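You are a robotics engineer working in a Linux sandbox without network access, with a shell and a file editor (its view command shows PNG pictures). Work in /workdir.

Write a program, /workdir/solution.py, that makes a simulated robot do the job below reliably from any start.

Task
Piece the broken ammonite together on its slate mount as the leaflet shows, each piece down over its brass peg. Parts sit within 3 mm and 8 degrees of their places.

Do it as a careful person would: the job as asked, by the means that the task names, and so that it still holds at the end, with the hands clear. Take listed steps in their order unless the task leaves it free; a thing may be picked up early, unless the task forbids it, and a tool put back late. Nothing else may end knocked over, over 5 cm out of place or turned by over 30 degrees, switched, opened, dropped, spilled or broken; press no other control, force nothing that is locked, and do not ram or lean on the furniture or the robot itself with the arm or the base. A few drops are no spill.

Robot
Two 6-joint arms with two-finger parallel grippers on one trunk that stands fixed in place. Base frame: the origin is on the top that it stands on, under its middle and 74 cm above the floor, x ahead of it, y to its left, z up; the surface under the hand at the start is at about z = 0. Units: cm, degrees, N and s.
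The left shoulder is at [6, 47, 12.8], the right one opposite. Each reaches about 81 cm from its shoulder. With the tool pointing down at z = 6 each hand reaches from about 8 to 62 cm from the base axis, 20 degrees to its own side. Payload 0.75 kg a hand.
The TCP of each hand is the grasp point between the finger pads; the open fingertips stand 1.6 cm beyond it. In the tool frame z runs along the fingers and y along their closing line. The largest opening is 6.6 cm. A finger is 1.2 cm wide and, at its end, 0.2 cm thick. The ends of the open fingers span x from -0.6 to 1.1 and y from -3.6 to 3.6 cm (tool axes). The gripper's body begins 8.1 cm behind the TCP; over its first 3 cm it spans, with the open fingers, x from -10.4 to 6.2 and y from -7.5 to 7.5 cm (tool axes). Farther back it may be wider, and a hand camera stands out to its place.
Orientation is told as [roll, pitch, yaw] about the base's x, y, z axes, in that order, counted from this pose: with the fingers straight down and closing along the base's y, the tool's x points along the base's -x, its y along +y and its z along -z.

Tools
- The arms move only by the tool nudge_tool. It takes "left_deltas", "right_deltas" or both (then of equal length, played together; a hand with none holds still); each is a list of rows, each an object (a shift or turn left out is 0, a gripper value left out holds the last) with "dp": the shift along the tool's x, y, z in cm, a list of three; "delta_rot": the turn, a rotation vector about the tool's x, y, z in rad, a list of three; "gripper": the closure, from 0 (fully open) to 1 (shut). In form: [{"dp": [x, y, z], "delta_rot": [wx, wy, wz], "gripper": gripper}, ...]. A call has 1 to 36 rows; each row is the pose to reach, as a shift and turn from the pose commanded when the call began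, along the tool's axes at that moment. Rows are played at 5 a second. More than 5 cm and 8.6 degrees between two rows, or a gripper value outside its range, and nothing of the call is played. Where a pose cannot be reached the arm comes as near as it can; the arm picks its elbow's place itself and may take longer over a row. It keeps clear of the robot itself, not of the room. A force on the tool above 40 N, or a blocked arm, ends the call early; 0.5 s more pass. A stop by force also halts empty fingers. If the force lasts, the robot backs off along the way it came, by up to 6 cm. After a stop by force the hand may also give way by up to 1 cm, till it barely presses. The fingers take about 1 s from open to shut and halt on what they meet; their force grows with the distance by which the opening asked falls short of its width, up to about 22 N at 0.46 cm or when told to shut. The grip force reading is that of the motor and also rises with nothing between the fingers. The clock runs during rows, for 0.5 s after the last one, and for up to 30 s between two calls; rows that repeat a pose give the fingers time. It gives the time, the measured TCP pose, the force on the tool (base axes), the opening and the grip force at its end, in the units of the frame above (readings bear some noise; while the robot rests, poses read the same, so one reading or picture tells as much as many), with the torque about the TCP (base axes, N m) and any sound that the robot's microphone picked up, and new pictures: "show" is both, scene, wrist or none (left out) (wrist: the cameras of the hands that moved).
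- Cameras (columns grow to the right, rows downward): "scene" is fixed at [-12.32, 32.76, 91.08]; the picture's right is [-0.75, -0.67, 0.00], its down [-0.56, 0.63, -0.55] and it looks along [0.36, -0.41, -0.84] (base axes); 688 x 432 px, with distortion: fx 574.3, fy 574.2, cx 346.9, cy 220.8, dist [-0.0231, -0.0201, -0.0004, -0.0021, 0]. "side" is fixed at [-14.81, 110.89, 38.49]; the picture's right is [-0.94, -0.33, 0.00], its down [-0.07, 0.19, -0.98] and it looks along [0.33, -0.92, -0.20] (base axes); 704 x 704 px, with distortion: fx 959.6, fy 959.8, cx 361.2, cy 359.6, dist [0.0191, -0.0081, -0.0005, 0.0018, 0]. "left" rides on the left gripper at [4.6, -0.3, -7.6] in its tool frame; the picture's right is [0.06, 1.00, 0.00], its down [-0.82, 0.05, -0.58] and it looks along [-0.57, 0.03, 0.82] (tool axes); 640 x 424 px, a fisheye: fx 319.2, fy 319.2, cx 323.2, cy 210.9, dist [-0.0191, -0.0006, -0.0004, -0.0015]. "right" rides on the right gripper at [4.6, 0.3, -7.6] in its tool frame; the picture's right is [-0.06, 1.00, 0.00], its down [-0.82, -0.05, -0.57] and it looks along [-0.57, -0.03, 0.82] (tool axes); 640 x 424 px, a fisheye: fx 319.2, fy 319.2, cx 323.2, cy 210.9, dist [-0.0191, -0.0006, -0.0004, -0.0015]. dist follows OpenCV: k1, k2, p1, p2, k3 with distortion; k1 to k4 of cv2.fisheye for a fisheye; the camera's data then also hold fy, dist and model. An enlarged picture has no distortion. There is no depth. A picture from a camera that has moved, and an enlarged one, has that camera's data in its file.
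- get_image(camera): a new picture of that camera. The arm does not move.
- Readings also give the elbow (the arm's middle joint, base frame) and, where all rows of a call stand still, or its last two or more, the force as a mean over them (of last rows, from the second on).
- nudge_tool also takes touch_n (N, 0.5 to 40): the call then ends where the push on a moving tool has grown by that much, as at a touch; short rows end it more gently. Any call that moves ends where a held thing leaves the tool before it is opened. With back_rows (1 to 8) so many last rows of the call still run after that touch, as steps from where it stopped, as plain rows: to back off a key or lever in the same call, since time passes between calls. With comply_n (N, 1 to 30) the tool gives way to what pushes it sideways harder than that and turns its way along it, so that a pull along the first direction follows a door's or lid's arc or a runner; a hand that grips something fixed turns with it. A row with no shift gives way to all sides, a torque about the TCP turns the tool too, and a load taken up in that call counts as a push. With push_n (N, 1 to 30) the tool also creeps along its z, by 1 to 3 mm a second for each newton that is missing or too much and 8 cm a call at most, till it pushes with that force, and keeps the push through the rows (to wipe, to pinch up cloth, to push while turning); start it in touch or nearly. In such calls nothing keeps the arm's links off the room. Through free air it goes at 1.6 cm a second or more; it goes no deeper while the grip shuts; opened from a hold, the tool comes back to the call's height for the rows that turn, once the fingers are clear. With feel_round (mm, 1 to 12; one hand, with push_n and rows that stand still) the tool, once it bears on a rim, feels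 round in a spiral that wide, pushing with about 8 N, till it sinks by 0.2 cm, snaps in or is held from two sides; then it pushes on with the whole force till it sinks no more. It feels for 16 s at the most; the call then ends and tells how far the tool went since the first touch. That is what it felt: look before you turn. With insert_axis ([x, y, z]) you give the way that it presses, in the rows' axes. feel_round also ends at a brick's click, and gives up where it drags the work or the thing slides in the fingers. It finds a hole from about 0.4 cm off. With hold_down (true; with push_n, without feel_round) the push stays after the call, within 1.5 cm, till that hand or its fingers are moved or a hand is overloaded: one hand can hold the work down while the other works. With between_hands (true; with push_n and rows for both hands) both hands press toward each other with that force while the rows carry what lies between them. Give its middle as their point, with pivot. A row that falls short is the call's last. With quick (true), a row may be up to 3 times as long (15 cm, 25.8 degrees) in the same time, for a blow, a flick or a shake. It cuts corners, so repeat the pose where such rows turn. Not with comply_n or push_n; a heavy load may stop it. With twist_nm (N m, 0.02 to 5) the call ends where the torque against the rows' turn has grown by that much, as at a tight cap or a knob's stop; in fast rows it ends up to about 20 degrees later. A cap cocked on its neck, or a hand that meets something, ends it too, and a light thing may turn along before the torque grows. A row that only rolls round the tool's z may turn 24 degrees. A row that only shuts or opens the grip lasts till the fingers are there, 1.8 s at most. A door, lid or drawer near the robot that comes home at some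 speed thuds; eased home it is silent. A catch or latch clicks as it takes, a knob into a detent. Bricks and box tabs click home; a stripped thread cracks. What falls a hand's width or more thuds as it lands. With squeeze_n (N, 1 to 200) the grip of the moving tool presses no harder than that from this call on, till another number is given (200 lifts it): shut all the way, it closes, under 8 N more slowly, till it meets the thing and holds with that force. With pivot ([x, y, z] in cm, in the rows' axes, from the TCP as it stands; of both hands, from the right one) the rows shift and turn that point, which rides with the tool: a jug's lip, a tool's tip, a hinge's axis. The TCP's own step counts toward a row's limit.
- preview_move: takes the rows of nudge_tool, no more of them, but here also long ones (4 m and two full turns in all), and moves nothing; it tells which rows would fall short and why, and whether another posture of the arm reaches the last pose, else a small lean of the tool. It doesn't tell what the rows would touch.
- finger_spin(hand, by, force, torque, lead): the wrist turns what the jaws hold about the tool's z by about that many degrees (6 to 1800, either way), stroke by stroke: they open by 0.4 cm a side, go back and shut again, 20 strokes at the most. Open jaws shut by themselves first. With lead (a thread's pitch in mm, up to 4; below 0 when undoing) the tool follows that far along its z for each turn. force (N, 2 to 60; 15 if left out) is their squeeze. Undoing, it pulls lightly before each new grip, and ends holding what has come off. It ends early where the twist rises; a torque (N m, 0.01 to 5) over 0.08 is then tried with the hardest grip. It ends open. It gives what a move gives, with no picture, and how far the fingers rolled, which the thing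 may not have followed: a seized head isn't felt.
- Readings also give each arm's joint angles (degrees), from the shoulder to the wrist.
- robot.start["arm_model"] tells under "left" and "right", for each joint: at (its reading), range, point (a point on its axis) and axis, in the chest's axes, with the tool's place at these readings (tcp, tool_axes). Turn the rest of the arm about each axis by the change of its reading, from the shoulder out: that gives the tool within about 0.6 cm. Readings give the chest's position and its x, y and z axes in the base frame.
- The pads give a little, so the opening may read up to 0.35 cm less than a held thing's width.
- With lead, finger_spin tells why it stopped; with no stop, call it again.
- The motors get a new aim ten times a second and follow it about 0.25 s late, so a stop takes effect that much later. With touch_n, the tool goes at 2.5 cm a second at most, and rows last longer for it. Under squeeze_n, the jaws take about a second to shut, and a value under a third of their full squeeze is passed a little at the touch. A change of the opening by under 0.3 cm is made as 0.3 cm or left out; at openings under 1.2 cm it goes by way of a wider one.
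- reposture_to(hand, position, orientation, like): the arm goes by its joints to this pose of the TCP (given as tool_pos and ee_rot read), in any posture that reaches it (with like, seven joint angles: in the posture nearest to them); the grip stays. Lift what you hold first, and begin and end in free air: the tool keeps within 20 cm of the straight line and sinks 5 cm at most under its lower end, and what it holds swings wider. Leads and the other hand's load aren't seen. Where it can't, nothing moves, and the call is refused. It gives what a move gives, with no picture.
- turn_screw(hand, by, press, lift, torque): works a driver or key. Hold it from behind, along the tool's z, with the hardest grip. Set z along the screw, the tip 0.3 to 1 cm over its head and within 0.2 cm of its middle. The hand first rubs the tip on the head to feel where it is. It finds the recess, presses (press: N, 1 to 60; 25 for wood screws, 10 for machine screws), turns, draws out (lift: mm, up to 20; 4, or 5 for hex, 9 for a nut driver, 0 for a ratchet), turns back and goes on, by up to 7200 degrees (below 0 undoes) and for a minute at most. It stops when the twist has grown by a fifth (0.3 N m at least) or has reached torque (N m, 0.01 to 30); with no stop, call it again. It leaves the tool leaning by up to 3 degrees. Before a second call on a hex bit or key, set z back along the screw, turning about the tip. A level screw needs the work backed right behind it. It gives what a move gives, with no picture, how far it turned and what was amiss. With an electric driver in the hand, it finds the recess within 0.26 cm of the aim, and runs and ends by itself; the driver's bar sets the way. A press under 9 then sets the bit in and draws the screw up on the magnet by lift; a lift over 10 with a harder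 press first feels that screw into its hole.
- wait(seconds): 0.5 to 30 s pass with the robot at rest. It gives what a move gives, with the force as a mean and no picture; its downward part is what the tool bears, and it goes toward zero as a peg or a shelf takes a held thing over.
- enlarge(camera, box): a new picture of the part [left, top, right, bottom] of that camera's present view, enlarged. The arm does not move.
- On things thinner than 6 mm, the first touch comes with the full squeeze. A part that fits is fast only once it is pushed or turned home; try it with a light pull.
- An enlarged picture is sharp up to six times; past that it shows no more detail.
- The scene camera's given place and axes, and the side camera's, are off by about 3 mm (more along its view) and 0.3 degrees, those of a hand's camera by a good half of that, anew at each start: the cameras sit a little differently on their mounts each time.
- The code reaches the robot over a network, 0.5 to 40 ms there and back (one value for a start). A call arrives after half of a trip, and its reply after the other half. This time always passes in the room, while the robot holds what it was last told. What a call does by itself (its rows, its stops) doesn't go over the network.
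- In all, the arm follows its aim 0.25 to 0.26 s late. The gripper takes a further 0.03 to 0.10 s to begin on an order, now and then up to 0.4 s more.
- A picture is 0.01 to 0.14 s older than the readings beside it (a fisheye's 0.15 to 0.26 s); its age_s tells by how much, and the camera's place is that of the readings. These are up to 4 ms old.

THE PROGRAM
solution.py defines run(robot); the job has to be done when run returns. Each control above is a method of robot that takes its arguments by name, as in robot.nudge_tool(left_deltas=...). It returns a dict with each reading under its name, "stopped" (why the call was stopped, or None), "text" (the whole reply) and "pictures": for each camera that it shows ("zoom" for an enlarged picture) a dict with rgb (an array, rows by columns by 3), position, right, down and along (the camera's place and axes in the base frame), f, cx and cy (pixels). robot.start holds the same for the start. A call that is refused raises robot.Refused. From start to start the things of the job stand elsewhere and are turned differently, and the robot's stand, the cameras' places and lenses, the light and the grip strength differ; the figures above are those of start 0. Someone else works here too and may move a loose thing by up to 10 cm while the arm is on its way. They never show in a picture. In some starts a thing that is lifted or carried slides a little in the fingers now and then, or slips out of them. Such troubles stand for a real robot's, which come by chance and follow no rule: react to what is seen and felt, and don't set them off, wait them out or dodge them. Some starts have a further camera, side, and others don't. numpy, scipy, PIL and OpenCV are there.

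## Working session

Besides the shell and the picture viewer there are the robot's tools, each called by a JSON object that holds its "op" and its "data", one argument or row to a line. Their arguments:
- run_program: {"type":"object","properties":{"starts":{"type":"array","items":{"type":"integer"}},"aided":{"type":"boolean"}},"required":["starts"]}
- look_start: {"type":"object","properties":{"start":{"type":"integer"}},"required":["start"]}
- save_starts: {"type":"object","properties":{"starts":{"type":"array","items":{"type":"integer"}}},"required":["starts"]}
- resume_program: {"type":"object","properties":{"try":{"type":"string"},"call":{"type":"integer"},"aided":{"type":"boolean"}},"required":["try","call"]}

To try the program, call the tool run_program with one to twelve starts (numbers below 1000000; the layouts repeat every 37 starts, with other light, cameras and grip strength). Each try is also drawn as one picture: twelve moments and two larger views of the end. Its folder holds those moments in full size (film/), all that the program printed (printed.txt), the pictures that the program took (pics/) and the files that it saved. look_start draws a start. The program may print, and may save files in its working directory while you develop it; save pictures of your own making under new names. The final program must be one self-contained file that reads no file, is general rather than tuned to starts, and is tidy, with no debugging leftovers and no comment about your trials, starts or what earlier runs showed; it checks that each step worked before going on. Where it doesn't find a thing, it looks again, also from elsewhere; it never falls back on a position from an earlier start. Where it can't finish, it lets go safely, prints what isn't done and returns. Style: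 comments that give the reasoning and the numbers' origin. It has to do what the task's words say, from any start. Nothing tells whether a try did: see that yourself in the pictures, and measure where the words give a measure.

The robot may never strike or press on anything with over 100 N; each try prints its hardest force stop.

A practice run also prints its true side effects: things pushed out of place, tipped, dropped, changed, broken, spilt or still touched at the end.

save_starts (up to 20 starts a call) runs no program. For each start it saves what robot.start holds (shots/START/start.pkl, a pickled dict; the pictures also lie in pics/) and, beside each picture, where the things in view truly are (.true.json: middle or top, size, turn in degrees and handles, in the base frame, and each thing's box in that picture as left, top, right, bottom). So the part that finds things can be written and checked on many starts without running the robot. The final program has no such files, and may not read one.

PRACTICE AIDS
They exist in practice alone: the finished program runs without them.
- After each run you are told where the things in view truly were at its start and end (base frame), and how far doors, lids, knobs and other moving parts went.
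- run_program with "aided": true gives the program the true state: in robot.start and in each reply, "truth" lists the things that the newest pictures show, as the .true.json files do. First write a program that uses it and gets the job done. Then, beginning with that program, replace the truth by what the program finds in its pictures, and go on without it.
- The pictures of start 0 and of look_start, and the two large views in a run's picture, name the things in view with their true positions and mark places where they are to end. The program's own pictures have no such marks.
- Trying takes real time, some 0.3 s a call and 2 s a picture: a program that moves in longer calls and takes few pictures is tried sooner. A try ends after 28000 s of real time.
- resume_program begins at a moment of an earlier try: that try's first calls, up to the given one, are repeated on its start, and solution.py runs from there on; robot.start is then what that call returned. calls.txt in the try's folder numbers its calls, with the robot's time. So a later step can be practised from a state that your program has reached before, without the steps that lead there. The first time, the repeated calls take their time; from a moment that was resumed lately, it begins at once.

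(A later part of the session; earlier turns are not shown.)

```bash
cd /workdir && cat build.sh && wc -l src/*.py && ls runs | tail -20
```

```text
#!/bin/bash
# usage: build.sh final | dev | exp file
cd /workdir
case $1 in
final) cat src/[a-z]_*.py | grep -v '#DEV$' > solution.py;;
dev) cat src/[a-z]_*.py $2 dev/rec.py > solution.py;;
esac
python -c "import ast;ast.parse(open('solution.py').read())"; wc -l solution.py
  179 src/a_model.py
  396 src/b_vision.py
  230 src/c_arm.py
  222 src/d_plan.py
  543 src/e_job.py
 1570 total
015_start154
015_start155
016_start156
016_start157
016_start158
016_start159
016_start160
016_start161
017_start157
018_start159
019_start158
020_start158
021_start158
022_start158
023_start162
023_start165
023_start166
023_start167
023_start168
023_start169
```

```bash
cd /workdir && cat src/e_job.py
```

```text
# ------------------------------------------------------------------------------------- the job

# Where a hand goes to look the table over: ahead, and to its own side.  A view takes in about
# 20 by 45 cm.  The second round is made only for what the first has missed.
PIECE_LOOKOUTS = [[(14, 24), (25, 22), (36, 26), (37, 39), (24, 37)],
                  [(14, 42), (30, 56), (46, 40), (42, 20), (34, 4), (23, 2), (14, 8)]]
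MOUNT_LOOKOUTS = [(27, 5), (20, -6), (33, 12), (19, 18), (32, 30)]
# Calibration views of the mount, spread over each wrist joint's range: the tool's roll, its lean
# toward the shoulder and sideways (degrees), and its distance.
CALIBRATION_VIEWS = [(-130, 20, 0, 13), (-65, 10, 18, 11), (0, 30, 0, 16), (0, 5, 0, 9),
                     (65, 10, -18, 11), (130, 20, 0, 13)]
UNCALIBRATED = spread_of(3, [5, 5, 20])         # the readings' errors, from the robot's data sheet
LEVEL = spread_of([1, 1, 0.5], [0.1, 0.1, 15])
# Merits of a piece's fit: the right pose gives about 0.95, a look-alike 0.8 at the most.
SURE, LIKELY = 0.82, 0.62
# Offsets at which a piece is tried if it won't go down: the socket's catch is about 0.2 cm.
PEG_SEARCH = [(0, 0), (0, 0), (-0.1, 0), (0, -0.1), (0.1, 0), (0, 0.1), (-0.15, -0.1), (0.15, 0.1)]
STANDOFF = shift(z=-6)  # this far back along the fingers they are clear of any piece
STEPS_PER_PIECE, SURVEYS = 16, 8


def levelled(pose, z=None):
    return level_pose(pose[0, 3], pose[1, 3], pose[2, 3] if z is None else z, yaw_of(pose))


def apart(k, one, other):
    """How far any point of piece k is moved between two poses."""
    return norm(apply(one, ROUGH[k]) - apply(other, ROUGH[k])).max()


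class Job:
    def __init__(self, robot):
        self.robot = robot
        self.arms = [Arm(robot, "right"), Arm(robot, "left")]
        self.arm = None         # the one at work; the other waits at its own side
        self.mount = None
        self.mount_in_doubt = False
        self.loose = {}         # piece -> where it was last seen
        self.seated = set()
        self.held = None        # the pose of the piece in the hand, in the tool frame
        self.clinging = False   # whether it stays on a finger when the hand opens
        self.failed = []        # the steps in a row that have not got the piece off the ground
        self.surveys = 0

    @property
    def unseated(self):
        return [k for k in range(PIECES) if k not in self.seated]

    # ---- moving about

    @property
    def free_air(self):
        """The height above which nothing is in the way, not even a piece that stands on end."""
        tops = [apply(pose, ROUGH[k])[..., 2].max() + 1.5 for k, pose in self.loose.items()]
        return max([CARRY_HEIGHT] + tops)

    def travel(self, goal, hanging=FINGERTIP + 0.5):
        """Take the tool up, across and down to the goal, with this much hanging below it."""
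        start, end = (raised(pose, self.free_air + hanging) for pose in (self.arm.pose, goal))
        # While it turns, the gripper's body keeps off the leaflet and the trunk as at both ends.
        far = max(overhang(start), overhang(end), 0 if self.mount is None else far_edge(self.mount))
        near = min(7, *(apply(pose, BODY)[:, 0].min() for pose in (start, end)))
        # It turns at an easy lean, and that way round which keeps the last joint within its range.
        heading, *_, roll = self.arm.joints_for(end) - self.arm.joints_for(start)
        poses = [start]
        for target, swing in ((eased(start), 0), (eased(end), heading - roll), (end, 0)):
            for pose in line(poses[-1], target, 3, 7.5 * DEG, swing):
                ahead = max(0, near - apply(pose, BODY)[:, 0].min()) - max(0, overhang(pose) - far)
                poses.append(shift(ahead) @ pose)
        self.arm.move(*poses, goal)

    @staticmethod
    def waiting_pose(arm):
        return shift(arm.shoulder[0] + 27, arm.shoulder[1], 24) @ DOWN

    def use(self, arm):
        if self.arm not in (None, arm):
            self.travel(self.waiting_pose(self.arm))
        self.arm = arm

    def look_from(self, ahead, aside):
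        self.travel(shift(ahead, aside * np.sign(self.arm.shoulder[1]), 22) @ DOWN)
        return self.arm.look()

    def look_at(self, point, roll, lean, sway, distance, back=1):
        """A view of a point; the tool leans farther toward the shoulder where it must to reach."""
        heading = math.atan2(*(point - self.arm.shoulder)[1::-1])
        for extra in range(30):
            pose = (level_pose(*point, heading) @ shift(-extra / 2) @ turn(y=-(lean + extra) * DEG)
                    @ turn(x=sway * DEG) @ DOWN @ turn(z=roll * DEG) @ shift(back, 0, -distance))
            if self.arm.reaches(pose):
                break
        self.travel(pose)
        return self.arm.look()

    # ---- finding things

    def search_mount(self, spread):
        for lookout in MOUNT_LOOKOUTS:
            view = self.look_from(*lookout)
            fit = find_mount(view, self.seated, spread)
            if fit:
                return view, fit
        raise Setback("the mount's outlines are not to be seen")

    def calibrate(self):
        """Calibrate both arms on the mount.  The first also settles where the mount is."""
        for arm in self.arms:
            arm.errors = np.zeros(len(UNKNOWNS))
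            arm.reposture(self.waiting_pose(arm))
        for arm in self.arms:
            self.use(arm)
            view, fit = self.search_mount(UNCALIBRATED)
            sightings, leeway = [(arm.joints, view.pose, fit)], 0.001
            if arm is self.arms[0]:
                self.mount, leeway = levelled(fit.pose, SLATE_TOP), 5
            self.mount, misfit = arm.calibrate(sightings, self.mount, leeway)
            for angles in CALIBRATION_VIEWS[::1 if arm.joints[5] < 0 else -1]:
                view = self.look_at(self.mount[:3, 3], *angles)
                fit = MountFit(view, self.mount, (), self.mount[:3, 3], spread_of(1, 3),
                               (12, 12, 8, 5, 3, 2))
                fit = fit if fit.good else find_mount(view, (), UNCALIBRATED)
                if fit:
                    sightings.append((arm.joints, view.pose, fit))
                    self.mount, misfit = arm.calibrate(sightings, self.mount, leeway)
            note('calibrated', arm.side, len(sightings), misfit, self.mount[:2, 3], yaw_of(self.mount) / DEG, arm.errors / UNKNOWNS)  #DEV
            if len(sightings) < 5 or misfit > 7:
                raise Setback("the views of the mount do not agree")
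        # The arms agree with each other only if the mount has stayed put all the while.
        self.use(self.arms[0])
        view = self.look_at(self.mount[:3, 3], 0, 15, 0, 14)
        fit = MountFit(view, self.mount, (), self.mount[:3, 3], spread_of(0.1, 0.3), (5, 3, 2))
        if not fit.good:
            raise Setback("the mount was moved meanwhile")

    @property
    def ammonite(self):
        return mount_bodies(self.mount, self.seated, pegs=False)

    def astray(self, k, pose):
        """A mark-down for a pose that floats over a board or is sunk in the ground or the ammonite.
        A piece looks much like its neighbour in size seen from nearer or farther, which would
        do just that."""
        points = apply(pose, ROUGH[k])
        on_slate = (abs(apply(inv(self.mount), points)[..., :2]) < SLATE_HALF - 0.5).all(-1)
        gap = (points[..., 2] - SLATE_TOP * on_slate).min()
        floating = 0 if on_slate.any() else gap - BOARD_TOP
        to_spine = min(norm(rings.mean(1) - points.mean((0, 1))).min() for rings in self.ammonite)
        return 0.3 * max(0, floating - 0.4, -gap - 0.4, HALF_WIDTH[k] + 0.3 - to_spine)

    def candidates(self, view, kinds, attitudes):
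        """What may be loose pieces in a view, as (merit, k, pose)."""
        found = []
        for k, guess in spot_pieces(view, kinds, attitudes, view.pose[:2, 3] + [12, 0], 20):
            for windows in (FROM_AFAR, FROM_CLOSE):     # a board's wooden rim can mislead the first
                pose, share = fit_piece([view], k, guess, spread_of(1, [8, 8, 15]), windows)
                found.append((merit_of([view], k, pose, share) - self.astray(k, pose), k, pose))
        return found

    def table_views(self):
        for lookouts in PIECE_LOOKOUTS:
            for arm in sorted(self.arms, key=lambda arm: arm is not self.arm):
                self.use(arm)
                for lookout in lookouts:
                    yield self.look_from(*lookout).without(self.ammonite, 2)

    def survey(self, fallen=()):
        """Look the table over until every loose piece is found, each at a place of its own."""
        self.surveys += 1
        if self.surveys > SURVEYS:
            raise Setback("it is nowhere to be seen")
        found = []
        for view in self.table_views():
            found += self.candidates(view, self.unseated, UPRIGHT)
            found += self.candidates(view, fallen, TUMBLED) if fallen else []
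            places, sure = {}, 0
            for merit, k, pose in sorted(found, key=FIRST, reverse=True):
                taken = any(norm((pose @ MIDDLE[k] - other @ MIDDLE[j])[:2, 3])
                            < HALF_WIDTH[j] + HALF_WIDTH[k] - 0.3 for j, other in places.items())
                if merit > (SURE if k in self.loose else LIKELY) and k not in places and not taken:
                    places[k] = pose
                    sure += merit > SURE
            note('survey', self.arm.side, sure, *[f'{k}:{m[:3, 3]}' for k, m in sorted(places.items())])  #DEV
            if sure == len(self.unseated):
                break
        self.loose.update(places)

    def sight(self, k, whole):
        """The merit and pose of piece k in views from several sides: at its last place, or else
        among the shapes round about that are not other pieces, or else on top of the ammonite."""
        views, last = [view.without(self.ammonite, 2) for view in whole], self.loose[k]
        merit, pose = locate(views, k, [(view, last) for view in views])
        if merit < SURE:
            for j in set(self.loose) - {k}:
                other, share = fit_piece(views, j, self.loose[j], spread_of(1, 15))
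                if share > SURE:
                    views = [view.without([apply(other, ROUGH[j])], 2) for view in views]
            merit, pose = locate(views, k, [(view, last) for view in views])
        for attitudes in (UPRIGHT, TUMBLED):
            if merit < SURE:
                guesses = [(view, guess) for view in views
                           for _, guess in spot_pieces(view, [k], attitudes, last[:2, 3], 14)]
                merit, pose = max((merit, pose), locate(views, k, guesses), key=FIRST)
        if merit < SURE:
            guesses = [fitted(views, k, guess, (5, 5, 3, 3, 2))[1]
                       for guess in spot_on_ammonite(views, k, self.mount)]
            bare_merit, on_top = best_fit(whole, k, guesses + [pose, last], FROM_CLOSE)
            note('on top?', float(merit), float(bare_merit), on_top[:3, 3], self.astray(k, on_top))  #DEV
            if bare_merit > max(merit, LIKELY):     # against more shell, one edge in seven is lost
                against_shell = in_sight(whole, k, on_top) - in_sight(views, k, on_top)
                merit, pose = bare_merit + against_shell / 7, on_top
        if tilt_of(pose) < 20 * DEG:     # a small tilt is mostly the fit's error
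            flat, share = fit_piece(views, k, levelled(pose), LEVEL)
            pose = flat if merit_of(views, k, flat, share) > merit - 0.06 else pose
        note('sight', k, float(merit), pose[:3, 3], 'tilt', tilt_of(pose) / DEG, 'roll', math.atan2(pose[2, 1], pose[2, 2]) / DEG, 'moved', apart(k, pose, last))  #DEV
        keep('held', k=k, pose=pose)  #DEV
        # A poor fit still counts where it bears out what was seen before.
        return merit - self.astray(k, pose) + (SURE - LIKELY) * (apart(k, pose, last) < 0.7), pose

    def search(self, k):
        """Look from three sides at the piece's last place, then at the ammonite, and then look the
        whole table over."""
        for place in (self.loose[k] @ MIDDLE[k], self.mount @ POLE) if k in self.loose else ():
            rolls = (-110, 0, 110) if self.arm.joints[5] < 0 else (110, 0, -110)
            views = [self.look_at(place[:3, 3], roll, 10, 0, 16, back=4.5) for roll in rolls]
            merit, pose = self.sight(k, views)
            if merit > LIKELY:
                self.loose[k] = pose
            if merit > SURE:
                return
        self.survey([k])

    def examine(self, k):
        """Plan the next step, and fix the piece's pose from two sides on the way down to it."""
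        for _ in range(4):
            if k not in self.loose:
                raise Setback("it has not been seen")
            expected = self.loose[k]
            step = Planner(self.mount, self.seated, self.loose, k).plan(self.arms, self.failed)
            note('PLAN', k, step.arm.side, 'lean', lean_of(expected @ step.tool) / DEG, 'opening', step.opening, *(['seat'] if step.place is None else [step.place[:3, 3], 'tilt', tilt_of(step.place) / DEG]))  #DEV
            self.use(step.arm)
            self.travel(expected @ step.tool @ STANDOFF @ shift(0, 4, -3))
            first = self.arm.look()
            self.arm.move(expected @ step.tool @ STANDOFF)
            merit, pose = self.sight(k, [first, self.arm.look()])
            if merit < SURE:
                self.search(k)
                continue
            self.loose[k] = pose
            if apart(k, pose, expected) < 1.5:
                return step
        raise Setback("its pose is not the same from one look to the next")

    def check_hold(self, k, among_others=False):
        """Update `held`, for the piece may have slid in the fingers.  Gives the view."""
        if self.arm.opening < HALF_WIDTH[k]:
            raise Setback("it is not in the fingers")
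        view, tool = self.arm.look(), self.arm.pose
        if among_others:
            view = view.without(mount_bodies(self.mount, self.seated), 4)
        pose, share = fit_piece([view], k, self.piece, spread_of(0.02, 0.2), (3, 2, 2))
        s0, expected = share, self.piece  #DEV
        # It may have been turned a little as the pads closed, or have swung or slid between them.
        far, loose = (20, 12, 7, 5, 3, 2, 2), spread_of(0.5, [2, 10, 5])
        guesses = [(np.eye(4), spread_of(0.1, [0.3, 0.3, 3]), far)]
        guesses += [(turn(y=pitch * DEG), loose, far) for pitch in (0, -15, 15, -30, 30)]
        guesses += [(jolt, loose, FROM_CLOSE) for jolt in jolts(20, spread_of(0.1, [2, 5, 2]))]
        for slip, spread, windows in guesses:
            if share > (0.88 if windows is far else 0.75):
                break
            guess = tool @ PAD @ slip @ inv(PAD) @ self.held
            other, other_share = fit_piece([view], k, guess, spread, windows)
            if other_share > share + 0.06:
                pose, share = other, other_share
        note('in hand', self.arm.opening, to_twist(inv(expected) @ pose) / spread_of(1, 1), float(s0), float(share))  #DEV
        keep('held', k=k, pose=pose)  #DEV
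        if share < 0.5:
            raise Setback("what the fingers hold does not look like it")
        self.held = inv(tool) @ pose
        return view.without([apply(pose, ROUGH[k])], 6)

    def sits(self, k, seat):
        view = self.arm.look().without(mount_bodies(self.mount, self.seated), 3)
        pose, share = fit_piece([view], k, seat, spread_of(0.15, 1.5), (5, 3, 2, 2))
        note('sits', k, to_twist(inv(seat) @ pose) / spread_of(1, 1), float(share))  #DEV
        keep('sits', k=k, pose=pose, seat=seat)  #DEV
        return share > 0.78 and norm(pose[:3, 3] - seat[:3, 3]) < 0.45

    def inspect(self):
        """Strike off any seated piece in whose place the slate shows."""
        view = self.look_at(self.mount[:3, 3], 0, 0, 0, 14)
        for k in sorted(self.seated):
            own = view.cover([apply(self.mount @ SEAT[k], ROUGH[k])]) & view.clear
            own = cv2.erode(own.astype(np.uint8), disc(3)) > 0
            own &= ~view.cover(mount_bodies(self.mount, self.seated - {k}))
            bare = (view.warm[own] < -0.9).sum()
            note('inspect', k, bare, own.sum())  #DEV
            if bare > 20 + 0.35 * own.sum():
                self.seated.remove(k)
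                self.loose[k] = self.mount @ SEAT[k]

    # ---- handling a piece

    @property
    def piece(self):
        return self.arm.pose @ self.held

    def move_piece(self, *poses, **options):
        self.arm.move(*(pose @ inv(self.held) for pose in poses), **options)

    def carry_over(self, k, pose):
        tool = pose @ inv(self.held)
        hanging = max(tool[2, 3] - lowest(k, pose), self.arm.pose[2, 3] - lowest(k, self.piece))
        self.travel(shift(z=max(0, CARRY_HEIGHT - lowest(k, pose))) @ tool, hanging)

    def pick(self, k, step):
        arm, lying = self.arm, self.loose[k]
        tool = lying @ step.tool
        tips = apply(tool, np.array(fingers(step.opening))[:, 0])[..., 2].min()
        tool = tool @ shift(z=-max(0, lowest(k, lying) + 0.3 - tips))
        arm.grip(step.opening)
        arm.move(tool @ shift(z=-HEIGHT[k] - 0.3))
        arm.move(tool, stride=1, free=False)
        note('at grasp', (inv(tool) @ arm.pose)[:3, 3], arm.opening, 'short', (inv(arm.pose) @ lying @ MIDDLE[k])[2, 3] - FINGERTIP)  #DEV
        short = (inv(arm.pose) @ lying @ MIDDLE[k])[2, 3] - FINGERTIP   # of the piece's middle
        if short > 0.45 * HALF_WIDTH[k]:    # farther up its flanks slope too much to be held
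            raise Setback("the fingers did not get down beside it")
        if short > 0.1:     # a finger that is pressed on to something would jam as it shuts
            arm.move(arm.pose @ shift(z=0.1), free=False)
        arm.grip(0)
        # The fingers centre the piece between them and leave it lying as it was otherwise.
        self.held = inv(arm.pose) @ lying
        self.held[1, 3] += ((inv(step.tool) - self.held) @ MIDDLE[k])[1, 3]
        try:
            self.check_hold(k)
        except Setback:     # whatever it is, it is not to be lifted
            self.let_go(k)
            raise
        arm.move(shift(z=1.5) @ arm.pose, stride=0.8)

    def let_go(self, k):
        """Take the push off, open no wider than the next whorl allows, and draw the fingers back."""
        arm, before = self.arm, (self.loose[k], self.held)
        arm.move(arm.pose, free=False)
        self.loose[k], self.held = self.piece, None
        arm.grip(arm.opening + 0.9 + 0.08 * k)
        if abs(arm.pose[2, 1]) > 0.7:   # a tipped piece sinks off the lower finger as that slides out
            self.loose[k] = levelled(self.loose[k], SLATE_TOP)
            arm.move(shift(*-2 * HALF_WIDTH[k] * arm.pose[:2, 2]) @ arm.pose, stride=0.3, free=False)
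        clear = arm.pose @ STANDOFF
        arm.move(clear, shift(z=1) @ clear, stride=0.8)
        arm.grip(0)     # if the piece has come up with one finger, this takes hold of it again
        self.clinging = arm.opening > HALF_WIDTH[k]
        if self.clinging:
            self.loose[k], self.held = before
            raise Setback("it clings to a finger")
        arm.grip(FULL_OPENING)

    def lay_down(self, k, place):
        self.move_piece(shift(z=0.8) @ place, stride=2)
        self.move_piece(shift(z=-0.2) @ place, stride=0.4, free=False)
        note('laid', to_twist(inv(place) @ self.piece) / spread_of(1, 1), (self.piece - place)[2, 3])  #DEV
        self.let_go(k)

    def lever_off(self, k, place):
        """A piece that clings to a finger comes off when one of its ends is pressed on the ground."""
        arm = self.arm
        tools = [place @ inv(self.held) @ PAD @ turn(y=pitch * DEG) @ inv(PAD) for pitch in (25, -25)]
        tool = min(tools, key=lambda tool: (not arm.reaches(tool), lean_of(tool)))
        tool = shift(z=lowest(k, place) - lowest(k, tool @ self.held)) @ tool
        arm.move(shift(z=1) @ tool, stride=2)
        arm.grip(arm.opening + 1.3)
        arm.move(shift(z=-2) @ tool, stride=0.3, free=False)    # some 10 N, as soft as the arm is
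        self.let_go(k)

    def slide(self, k, step):
        """Push the piece with the shut fingertips, and leave it upward and a little backward."""
        arm, start = self.arm, self.loose[k] @ step.tool
        arm.grip(0)
        arm.move(start @ shift(z=-HEIGHT[k]))
        self.loose[k] = step.place
        arm.move(start, step.place @ step.tool, stride=0.5, free=False)
        arm.move(shift(*(start - arm.pose)[:3, 3] / 8) @ arm.pose @ STANDOFF, stride=1)

    def find_seat(self, k):
        """The seat's pose as this arm sees it.  The piece is held near it, at the places where most
        of the outlines show beside it."""
        view = self.check_hold(k)
        camera = inv(self.piece) @ view.pose
        lines, seat = apply(self.mount, LINE_POINTS), self.mount @ SEAT[k]
        lookouts = []
        for along, across in itertools.product((0, -2, 2), (0, -3, 3, -5.5, 5.5)):
            pose = raised(seat @ shift(along, across), CARRY_HEIGHT)
            view.pose = pose @ camera
            free = view.clear & ~view.cover(mount_bodies(self.mount, self.seated), 3)
            showing = inside(free, view.project(lines)) & (norm(lines - seat[:3, 3]) < 12)
            if self.arm.reaches(pose @ inv(self.held)):
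                lookouts.append((min(showing.sum(), 70) - math.hypot(along, across), pose))
        # Glare and shadow can blot out lines, so the later looks ask for less.
        for enough, (_, pose) in zip((0.75, 0.6, 0.5), sorted(lookouts, key=FIRST, reverse=True)):
            self.carry_over(k, pose)
            fit = MountFit(self.check_hold(k), self.mount, self.seated, seat[:3, 3],
                           spread_of([0.3, 0.3, 0.05], [0.15, 0.15, 0.7]))
            note('mount', fit.hits, fit.expected, to_twist(inv(seat) @ fit.pose @ SEAT[k]) / spread_of(1, 1))  #DEV
            self.mount_in_doubt = fit.hits < 15 or fit.share < enough
            if not self.mount_in_doubt:
                self.mount = levelled(fit.pose, SLATE_TOP)
                return fit.pose @ SEAT[k]
        raise Setback("its seat is not to be seen where it was, or not within reach")

    def seat_piece(self, k):
        """Put the held piece down over its peg and let go."""
        arm, seat = self.arm, self.find_seat(k)
        drift = np.zeros(2)     # friction takes the hand aside on its way down, much alike each time
        for offset in PEG_SEARCH:
            # The piece comes down a little outward of its place, where the gap between the broken
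            # faces is wider, and moves in just above the peg.
            over = seat @ shift(*(offset - drift), PEG_HEIGHT + 0.35)
            self.move_piece(over @ shift(0, -0.7, HEIGHT[k]), over @ shift(0, -0.7, 0.25), stride=1.5)
            self.check_hold(k, among_others=True)
            self.move_piece(over, stride=0.4)
            for good_enough in (0.06, 0.07, 0.09, 0.11, 0.13):
                error = (over - self.piece)[:3, 3]
                note('over', to_twist(inv(seat) @ self.piece) / spread_of(1, 1))  #DEV
                if norm(error[:2]) < good_enough:
                    break
                arm.trim(self.piece[:3, 3], error)
            above = self.piece
            arm.move(shift(z=(seat - above)[2, 3] - 0.35) @ arm.pose, stride=0.3, free=False)
            drift = np.clip((inv(seat) @ (self.piece - above))[:2, 3], -0.25, 0.25)
            note('down', to_twist(inv(seat) @ self.piece) / spread_of(1, 1))  #DEV
            self.check_hold(k, among_others=True)
            height = (self.piece - seat)[2, 3]
            if height < PEG_HEIGHT - 0.3:       # the peg is in the socket
                if height > 0.2:
                    arm.move(shift(z=-height - 0.35) @ arm.pose, stride=0.3, free=False)
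                    note('pushed on', to_twist(inv(seat) @ self.piece) / spread_of(1, 1))  #DEV
                self.let_go(k)
                if not self.sits(k, seat):
                    raise Setback("it does not seem to sit in its outline")
                self.loose[k] = self.mount @ SEAT[k]
                return
            note('BLOCKED')  #DEV
            arm.move(shift(z=0.6) @ arm.pose, stride=0.4)
        raise Setback("it does not go down over its peg")

    # ---- the course of the job

    def advance(self, k):
        """Take one step with piece k."""
        step = self.examine(k)
        if self.is_home(k):
            return
        self.failed.append(step)    # until the piece is lifted
        if step.opening == 0:
            self.slide(k, step)
            return
        self.pick(k, step)
        self.failed = []
        if step.place is None:
            self.seat_piece(k)
        else:
            self.carry_over(k, step.place)
            self.check_hold(k)
            self.lay_down(k, step.place)

    def is_home(self, k):
        """Lying flat this near to its place, a piece can only be down over its peg."""
        return k in self.loose and apart(k, self.loose[k], self.mount @ SEAT[k]) < 0.4

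    def free_hand(self, k):
        """After a setback: rise, put a piece that is still held back where it came from, and open."""
        arm = self.arm
        if self.held is not None and arm.opening < HALF_WIDTH[k]:
            self.loose[k], self.held = levelled(self.piece, SLATE_TOP), None    # it fell from here
        arm.move(raised(arm.pose, CARRY_HEIGHT + 3), stride=1.5, free=False)
        if self.held is not None:
            self.carry_over(k, self.loose[k])
            put_down = self.lever_off if self.clinging else self.lay_down
            put_down(k, self.loose[k])
        self.clinging = False
        arm.grip(FULL_OPENING)

    def recover(self, k):
        """After a setback, empty the hand and find out how things stand."""
        self.free_hand(k)
        if self.arm.interrupted:        # it may have run into the mount
            self.mount_in_doubt = True
            self.arm.move(raised(self.arm.pose, 20), free=False)
            self.arm.reposture(self.arm.pose)
        if self.mount_in_doubt:
            self.mount_in_doubt = False
            self.mount = levelled(self.search_mount(LEVEL)[1].pose, SLATE_TOP)
            self.inspect()
        if len(self.failed) == 2:       # something else may have been put in the fingers' way
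            self.survey([k])
        self.search(k)

    def attempt(self, what, action, *arguments, times=1):
        for _ in range(times):
            try:
                action(*arguments)
                return True
            except (Setback, self.robot.Refused) as setback:
                note('SETBACK', what, setback)  #DEV
                print(f"{what}: {setback}")
        return False

    def work(self):
        if not self.attempt("calibration", self.calibrate, times=4):
            return
        self.attempt("survey", self.survey, times=2)
        steps = collections.Counter()
        while self.unseated and steps[self.unseated[0]] < STEPS_PER_PIECE:
            k = self.unseated[0]
            steps[k] += 1
            what = f"piece {k + 1}"
            if not (self.attempt(what, self.advance, k) or self.attempt(what, self.recover, k, times=4)):
                return
            if self.is_home(k):
                del self.loose[k]
                self.seated.add(k)
                self.failed = []
            if not self.unseated:
                self.attempt("last look", self.inspect, times=2)

    def withdraw(self):
        if self.held is not None:   # it could not be put back, so it is set down where it is
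            k = self.unseated[0]
            self.attempt("letting go", self.lay_down, k,
                         shift(z=SLATE_TOP - lowest(k, self.piece)) @ self.piece, times=2)
        self.attempt("withdrawing", self.use, None, times=3)


def run(robot):
    job = Job(robot)
    job.work()
    job.withdraw()
    if job.unseated:
        print("Not done: pieces", [k + 1 for k in job.unseated], "(1 is the smallest) are not seated.")
    else:
        print("All nine pieces sit on their pegs.")
```

```bash
cd /workdir && head -60 runs/023_start165/notes.txt | cut -c1-200; cat dev/exp5.py
```

```text
[16] calibrated right 7 2.14 [32.01 -5.54] -89.66 [ 0.01  0.15 -0.05 -0.08 -0.21  0.1   0.    0.08  0.27  0.   -0.   -0.17 -0.49 -1.74 -0.    0.05  0.18 -0.66 -1.    0.91  0.64]
[32] calibrated left 7 2.34 [32.01 -5.54] -89.66 [ 0.08 -0.    0.   -0.13 -0.11  0.02  0.19 -0.15 -0.21  0.1  -0.   -0.18 -0.39 -0.34 -0.    1.06  0.27  2.02 -0.48  0.18  0.  ]
[38] survey right 3 3:[ 33.65 -36.73   1.24] 4:[ 31.54 -26.07   1.2 ] 5:[ 20.13 -29.03   1.13] 8:[ 35.82 -39.6    0.76]
[40] survey right 4 2:[ 26.24 -38.91   0.85] 3:[ 33.65 -36.73   1.24] 4:[ 31.73 -26.07   1.  ] 5:[ 20.13 -29.03   1.13] 8:[ 35.82 -39.6    0.76]
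[42] survey right 4 1:[ 37.96 -44.06   0.58] 2:[ 26.24 -38.91   0.85] 3:[ 33.65 -36.73   1.24] 4:[ 31.73 -26.07   1.  ] 5:[ 20.13 -29.03   1.13] 8:[ 35.84 -39.56   0.87]
[44] survey right 4 1:[ 37.96 -44.06   0.58] 2:[ 26.24 -38.91   0.85] 3:[ 33.65 -36.73   1.24] 4:[ 31.73 -26.07   1.  ] 5:[ 20.13 -29.03   1.13] 8:[ 35.84 -39.56   0.87]
[46] survey right 4 1:[ 37.96 -44.06   0.58] 2:[ 26.24 -38.91   0.85] 3:[ 33.65 -36.73   1.24] 4:[ 31.73 -26.07   1.  ] 5:[ 20.13 -29.03   1.13] 8:[ 35.84 -39.56   0.87]
[49] survey left 8 0:[34.71 21.45  0.56] 1:[26.87 27.54  0.68] 2:[ 26.24 -38.91   0.85] 3:[42.43 16.65  0.8 ] 4:[ 31.73 -26.07   1.  ] 5:[ 20.13 -29.03   1.13] 6:[26.58 17.08  1.15] 8:[ 35.84 -39.56  
[51] survey left 9 0:[34.71 21.45  0.56] 1:[26.8  27.51  1.05] 2:[ 26.24 -38.91   0.85] 3:[42.23 16.58  1.  ] 4:[ 31.73 -26.07   1.  ] 5:[ 20.13 -29.03   1.13] 6:[26.58 17.08  1.15] 7:[45.73 26.7   1.
[51] PLAN 0 left lean 4.67 opening 4.12 seat
[55] sight 0 0.99 [34.51 21.42  0.78] tilt 0.02 roll 0.01 moved 0.46
[58] at grasp [ 0.06  0.07 -0.25] 4.10 short -0.15
[60] in hand 2.02 [-0.03 -0.06  0.01  0.21  0.07 -0.36] 0.96 0.96
[62] in hand 2.02 [-0.   -0.    0.01  0.06  0.12 -0.19] 0.97 0.97
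[67] INJECTED DROP 0 [29.8   8.65  2.1 ]
[67] SETBACK piece 1 injected drop
[75] on top? 0.61 0.62 [20.04  4.86  0.38] 0.75
[75] sight 0 0.61 [20.06  4.92  0.48] tilt 99.30 roll -99.55 moved 11.93
[81] on top? 0.58 0.60 [30.01  8.51  0.86] 0.00
[81] sight 0 0.58 [41.84 15.5   0.8 ] tilt 8.47 roll 0.43 moved 15.89
[83] survey left 3 1:[27.02 27.56  0.45] 3:[42.32 16.57  0.86] 6:[26.53 17.07  1.18]
[85] survey left 4 1:[26.84 27.49  0.67] 3:[42.22 16.47  0.91] 6:[26.53 17.07  1.18] 7:[45.64 26.67  1.11]
[87] survey left 4 1:[26.84 27.49  0.67] 3:[42.22 16.47  0.91] 6:[26.53 17.07  1.18] 7:[45.64 26.67  1.11]
[89] survey left 4 1:[26.84 27.49  0.67] 3:[42.22 16.47  0.91] 6:[26.53 17.07  1.18] 7:[45.64 26.67  1.11]
[91] survey left 5 0:[27.73 19.32  2.54] 1:[26.8  27.45  0.77] 3:[42.22 16.47  0.91] 6:[26.76 17.01  0.84] 7:[45.64 26.67  1.11]
[94] survey right 8 0:[27.73 19.32  2.54] 1:[26.8  27.45  0.77] 3:[42.22 16.47  0.91] 4:[ 31.45 -26.01   1.23] 5:[ 20.08 -29.01   1.08] 6:[26.76 17.01  0.84] 7:[45.64 26.67  1.11] 8:[ 35.86 -39.56   0
[96] survey right 9 0:[27.73 19.32  2.54] 1:[26.8  27.45  0.77] 2:[ 26.31 -38.95   0.78] 3:[42.22 16.47  0.91] 4:[ 31.81 -26.07   0.92] 5:[ 20.08 -29.01   1.08] 6:[26.76 17.01  0.84] 7:[45.64 26.67  1
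[96] PLAN 0 left lean 40.61 opening 4.12 [ 23.17 -14.59   3.42] tilt 90.00
[101] on top? 0.72 0.71 [ 31.65 -13.38   7.4 ] 0.00
[101] sight 0 0.72 [30.42  8.42  0.27] tilt 49.95 roll 49.91 moved 13.18
[108] on top? 0.56 0.56 [29.84  9.13  1.54] 0.00
[108] sight 0 0.56 [29.81  9.13  1.51] tilt 87.60 roll 87.58 moved 11.80
[114] on top? 0.65 0.62 [29.92  9.52  1.65] 0.13
[114] sight 0 0.65 [29.94  9.53  1.68] tilt 163.23 roll 167.49 moved 12.76
[116] survey left 3 1:[27.02 27.57  0.44] 3:[41.98 16.47  1.14] 6:[26.57 17.1   1.15]
[118] survey left 4 1:[26.77 27.49  1.02] 3:[41.98 16.47  1.14] 6:[26.72 17.06  0.98] 7:[45.7  26.65  1.1 ]
[120] survey left 5 0:[31.19  9.45  2.59] 1:[26.77 27.49  1.02] 3:[41.98 16.47  1.14] 6:[26.72 17.06  0.98] 7:[45.7  26.65  1.1 ]
[122] survey left 5 0:[31.19  9.45  2.59] 1:[26.77 27.49  1.02] 3:[41.98 16.47  1.14] 6:[26.72 17.06  0.98] 7:[45.7  26.65  1.1 ]
[124] survey left 5 0:[47.32 28.61  2.31] 1:[26.77 27.49  1.02] 3:[41.98 16.47  1.14] 6:[26.78 17.03  0.92] 7:[45.7  26.65  1.1 ]
[127] survey right 7 0:[47.32 28.61  2.31] 1:[26.77 27.49  1.02] 3:[41.98 16.47  1.14] 4:[ 31.59 -26.04   1.15] 5:[ 20.13 -29.02   1.08] 6:[26.78 17.03  0.92] 7:[45.7  26.65  1.1 ]
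[129] survey right 8 0:[47.32 28.61  2.31] 1:[26.77 27.49  1.02] 2:[ 26.27 -38.82   0.95] 3:[41.98 16.47  1.14] 4:[ 31.59 -26.04   1.15] 5:[ 20.13 -29.02   1.08] 6:[26.78 17.03  0.92] 7:[45.7  26.65  
[131] survey right 9 0:[47.32 28.61  2.31] 1:[26.77 27.49  1.02] 2:[ 26.27 -38.82   0.95] 3:[41.98 16.47  1.14] 4:[ 31.59 -26.04   1.15] 5:[ 20.13 -29.02   1.08] 6:[26.78 17.03  0.92] 7:[45.7  26.65  
[131] PLAN 0 left lean 8.72 opening 4.12 [25.94  6.32  3.42] tilt 90.00
[136] on top? 0.16 0.42 [48.41 30.28  0.04] 0.31
[136] sight 0 0.16 [48.34 30.61  1.38] tilt 96.67 roll -97.89 moved 3.11
[142] on top? 0.56 0.61 [33.7  -3.57  2.33] 0.00
[142] sight 0 0.56 [41.38 17.33  1.89] tilt 99.81 roll 99.81 moved 16.52
[148] on top? 0.00 0.57 [46.89 27.12  3.36] 0.05
[148] sight 0 0.00 [47.32 28.61  2.31] tilt 95.25 roll -98.94 moved 0.00
[150] survey left 3 1:[27.01 27.53  0.5 ] 3:[42.2  16.46  0.99] 6:[26.56 17.1   1.13]
[152] survey left 4 1:[26.83 27.45  0.76] 3:[42.18 16.45  0.91] 6:[26.56 17.1   1.13] 7:[45.7  26.67  1.03]
[154] survey left 4 1:[26.83 27.45  0.76] 3:[42.18 16.45  0.91] 6:[26.56 17.1   1.13] 7:[45.7  26.67  1.03]
[156] survey left 5 0:[42.92 24.07  2.52] 1:[26.83 27.45  0.76] 3:[42.18 16.45  0.91] 6:[26.56 17.1   1.13] 7:[45.7  26.67  1.03]
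[158] survey left 5 0:[42.92 24.07  2.52] 1:[26.83 27.45  0.76] 3:[42.18 16.45  0.91] 6:[26.76 17.03  0.95] 7:[45.7  26.67  1.03]
[161] survey right 8 0:[42.92 24.07  2.52] 1:[26.83 27.45  0.76] 3:[42.18 16.45  0.91] 4:[ 31.63 -26.05   1.08] 5:[ 20.1  -29.04   1.1 ] 6:[26.76 17.03  0.95] 7:[45.7  26.67  1.03] 8:[ 35.94 -39.59   
[163] survey right 9 0:[42.92 24.07  2.52] 1:[26.83 27.45  0.76] 2:[ 26.28 -38.96   0.82] 3:[42.18 16.45  0.91] 4:[ 31.75 -26.07   1.02] 5:[ 20.1  -29.04   1.1 ] 6:[26.76 17.03  0.95] 7:[45.7  26.67  
[163] PLAN 0 left lean 0.94 opening 4.12 [25.94  6.32  3.42] tilt 90.00
[168] on top? 0.82 0.81 [30.44  9.1   1.47] 0.00
[168] sight 0 0.82 [30.4   9.05  1.43] tilt 91.04 roll 91.04 moved 22.12
[174] on top? 0.64 0.61 [30.54  9.64  0.25] 0.05

# wedge injection: the first six pieces are dropped into the gap between slate and board
_carry=Job.carry_over; _rng=[]; _done=set()
def _carry2(self,k,pose):
    if not _rng: _rng.append(np.random.default_rng(int(self.robot.start['pictures']['left']['rgb'].sum())%100000))
    rng=_rng[0]
    if k not in _done:
        _done.add(k); side=np.sign(self.arm.shoulder[1])
        ax=int(np.argmax(abs(self.mount[1,:2]))); sg=np.sign(self.mount[1,ax])*side
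        for _ in range(20):
            loc=np.zeros(2); loc[ax]=sg*(SLATE_HALF[ax]+HALF_WIDTH[k]+rng.uniform(-.6,.7)); loc[1-ax]=rng.uniform(-6,6)
            p=self.mount@level_pose(*loc,0.5,(90*(1-ax)+180*rng.integers(2)+rng.uniform(-8,8))*DEG)
            free=min([norm(apply(p,ROUGH[k]).reshape(-1,1,3)[...,:2]-apply(q,ROUGH[j]).reshape(1,-1,3)[...,:2]).min() for j,q in self.loose.items() if j!=k])
            if free>1.5 and self.arm.reaches(p@inv(self.held),shift(z=5)@p@inv(self.held)):
                _carry(self,k,p); self.move_piece(p,stride=1.5); self.arm.grip(self.arm.opening+1.0); self.arm.move(shift(z=5)@self.arm.pose); self.arm.grip(0)
                note('INJECTED DROP',k,p[:3,3]); raise Setback('injected drop')
    _carry(self,k,pose)
Job.carry_over=_carry2
class _Enough(Exception): pass
_adv=Job.advance
def _adv2(self,k):
    if k>=5: raise _Enough()
    _adv(self,k)
Job.advance=_adv2
_work=Job.work
def _work2(self):
    try: _work(self)
    except _Enough: print('five done')
Job.work=_work2
```

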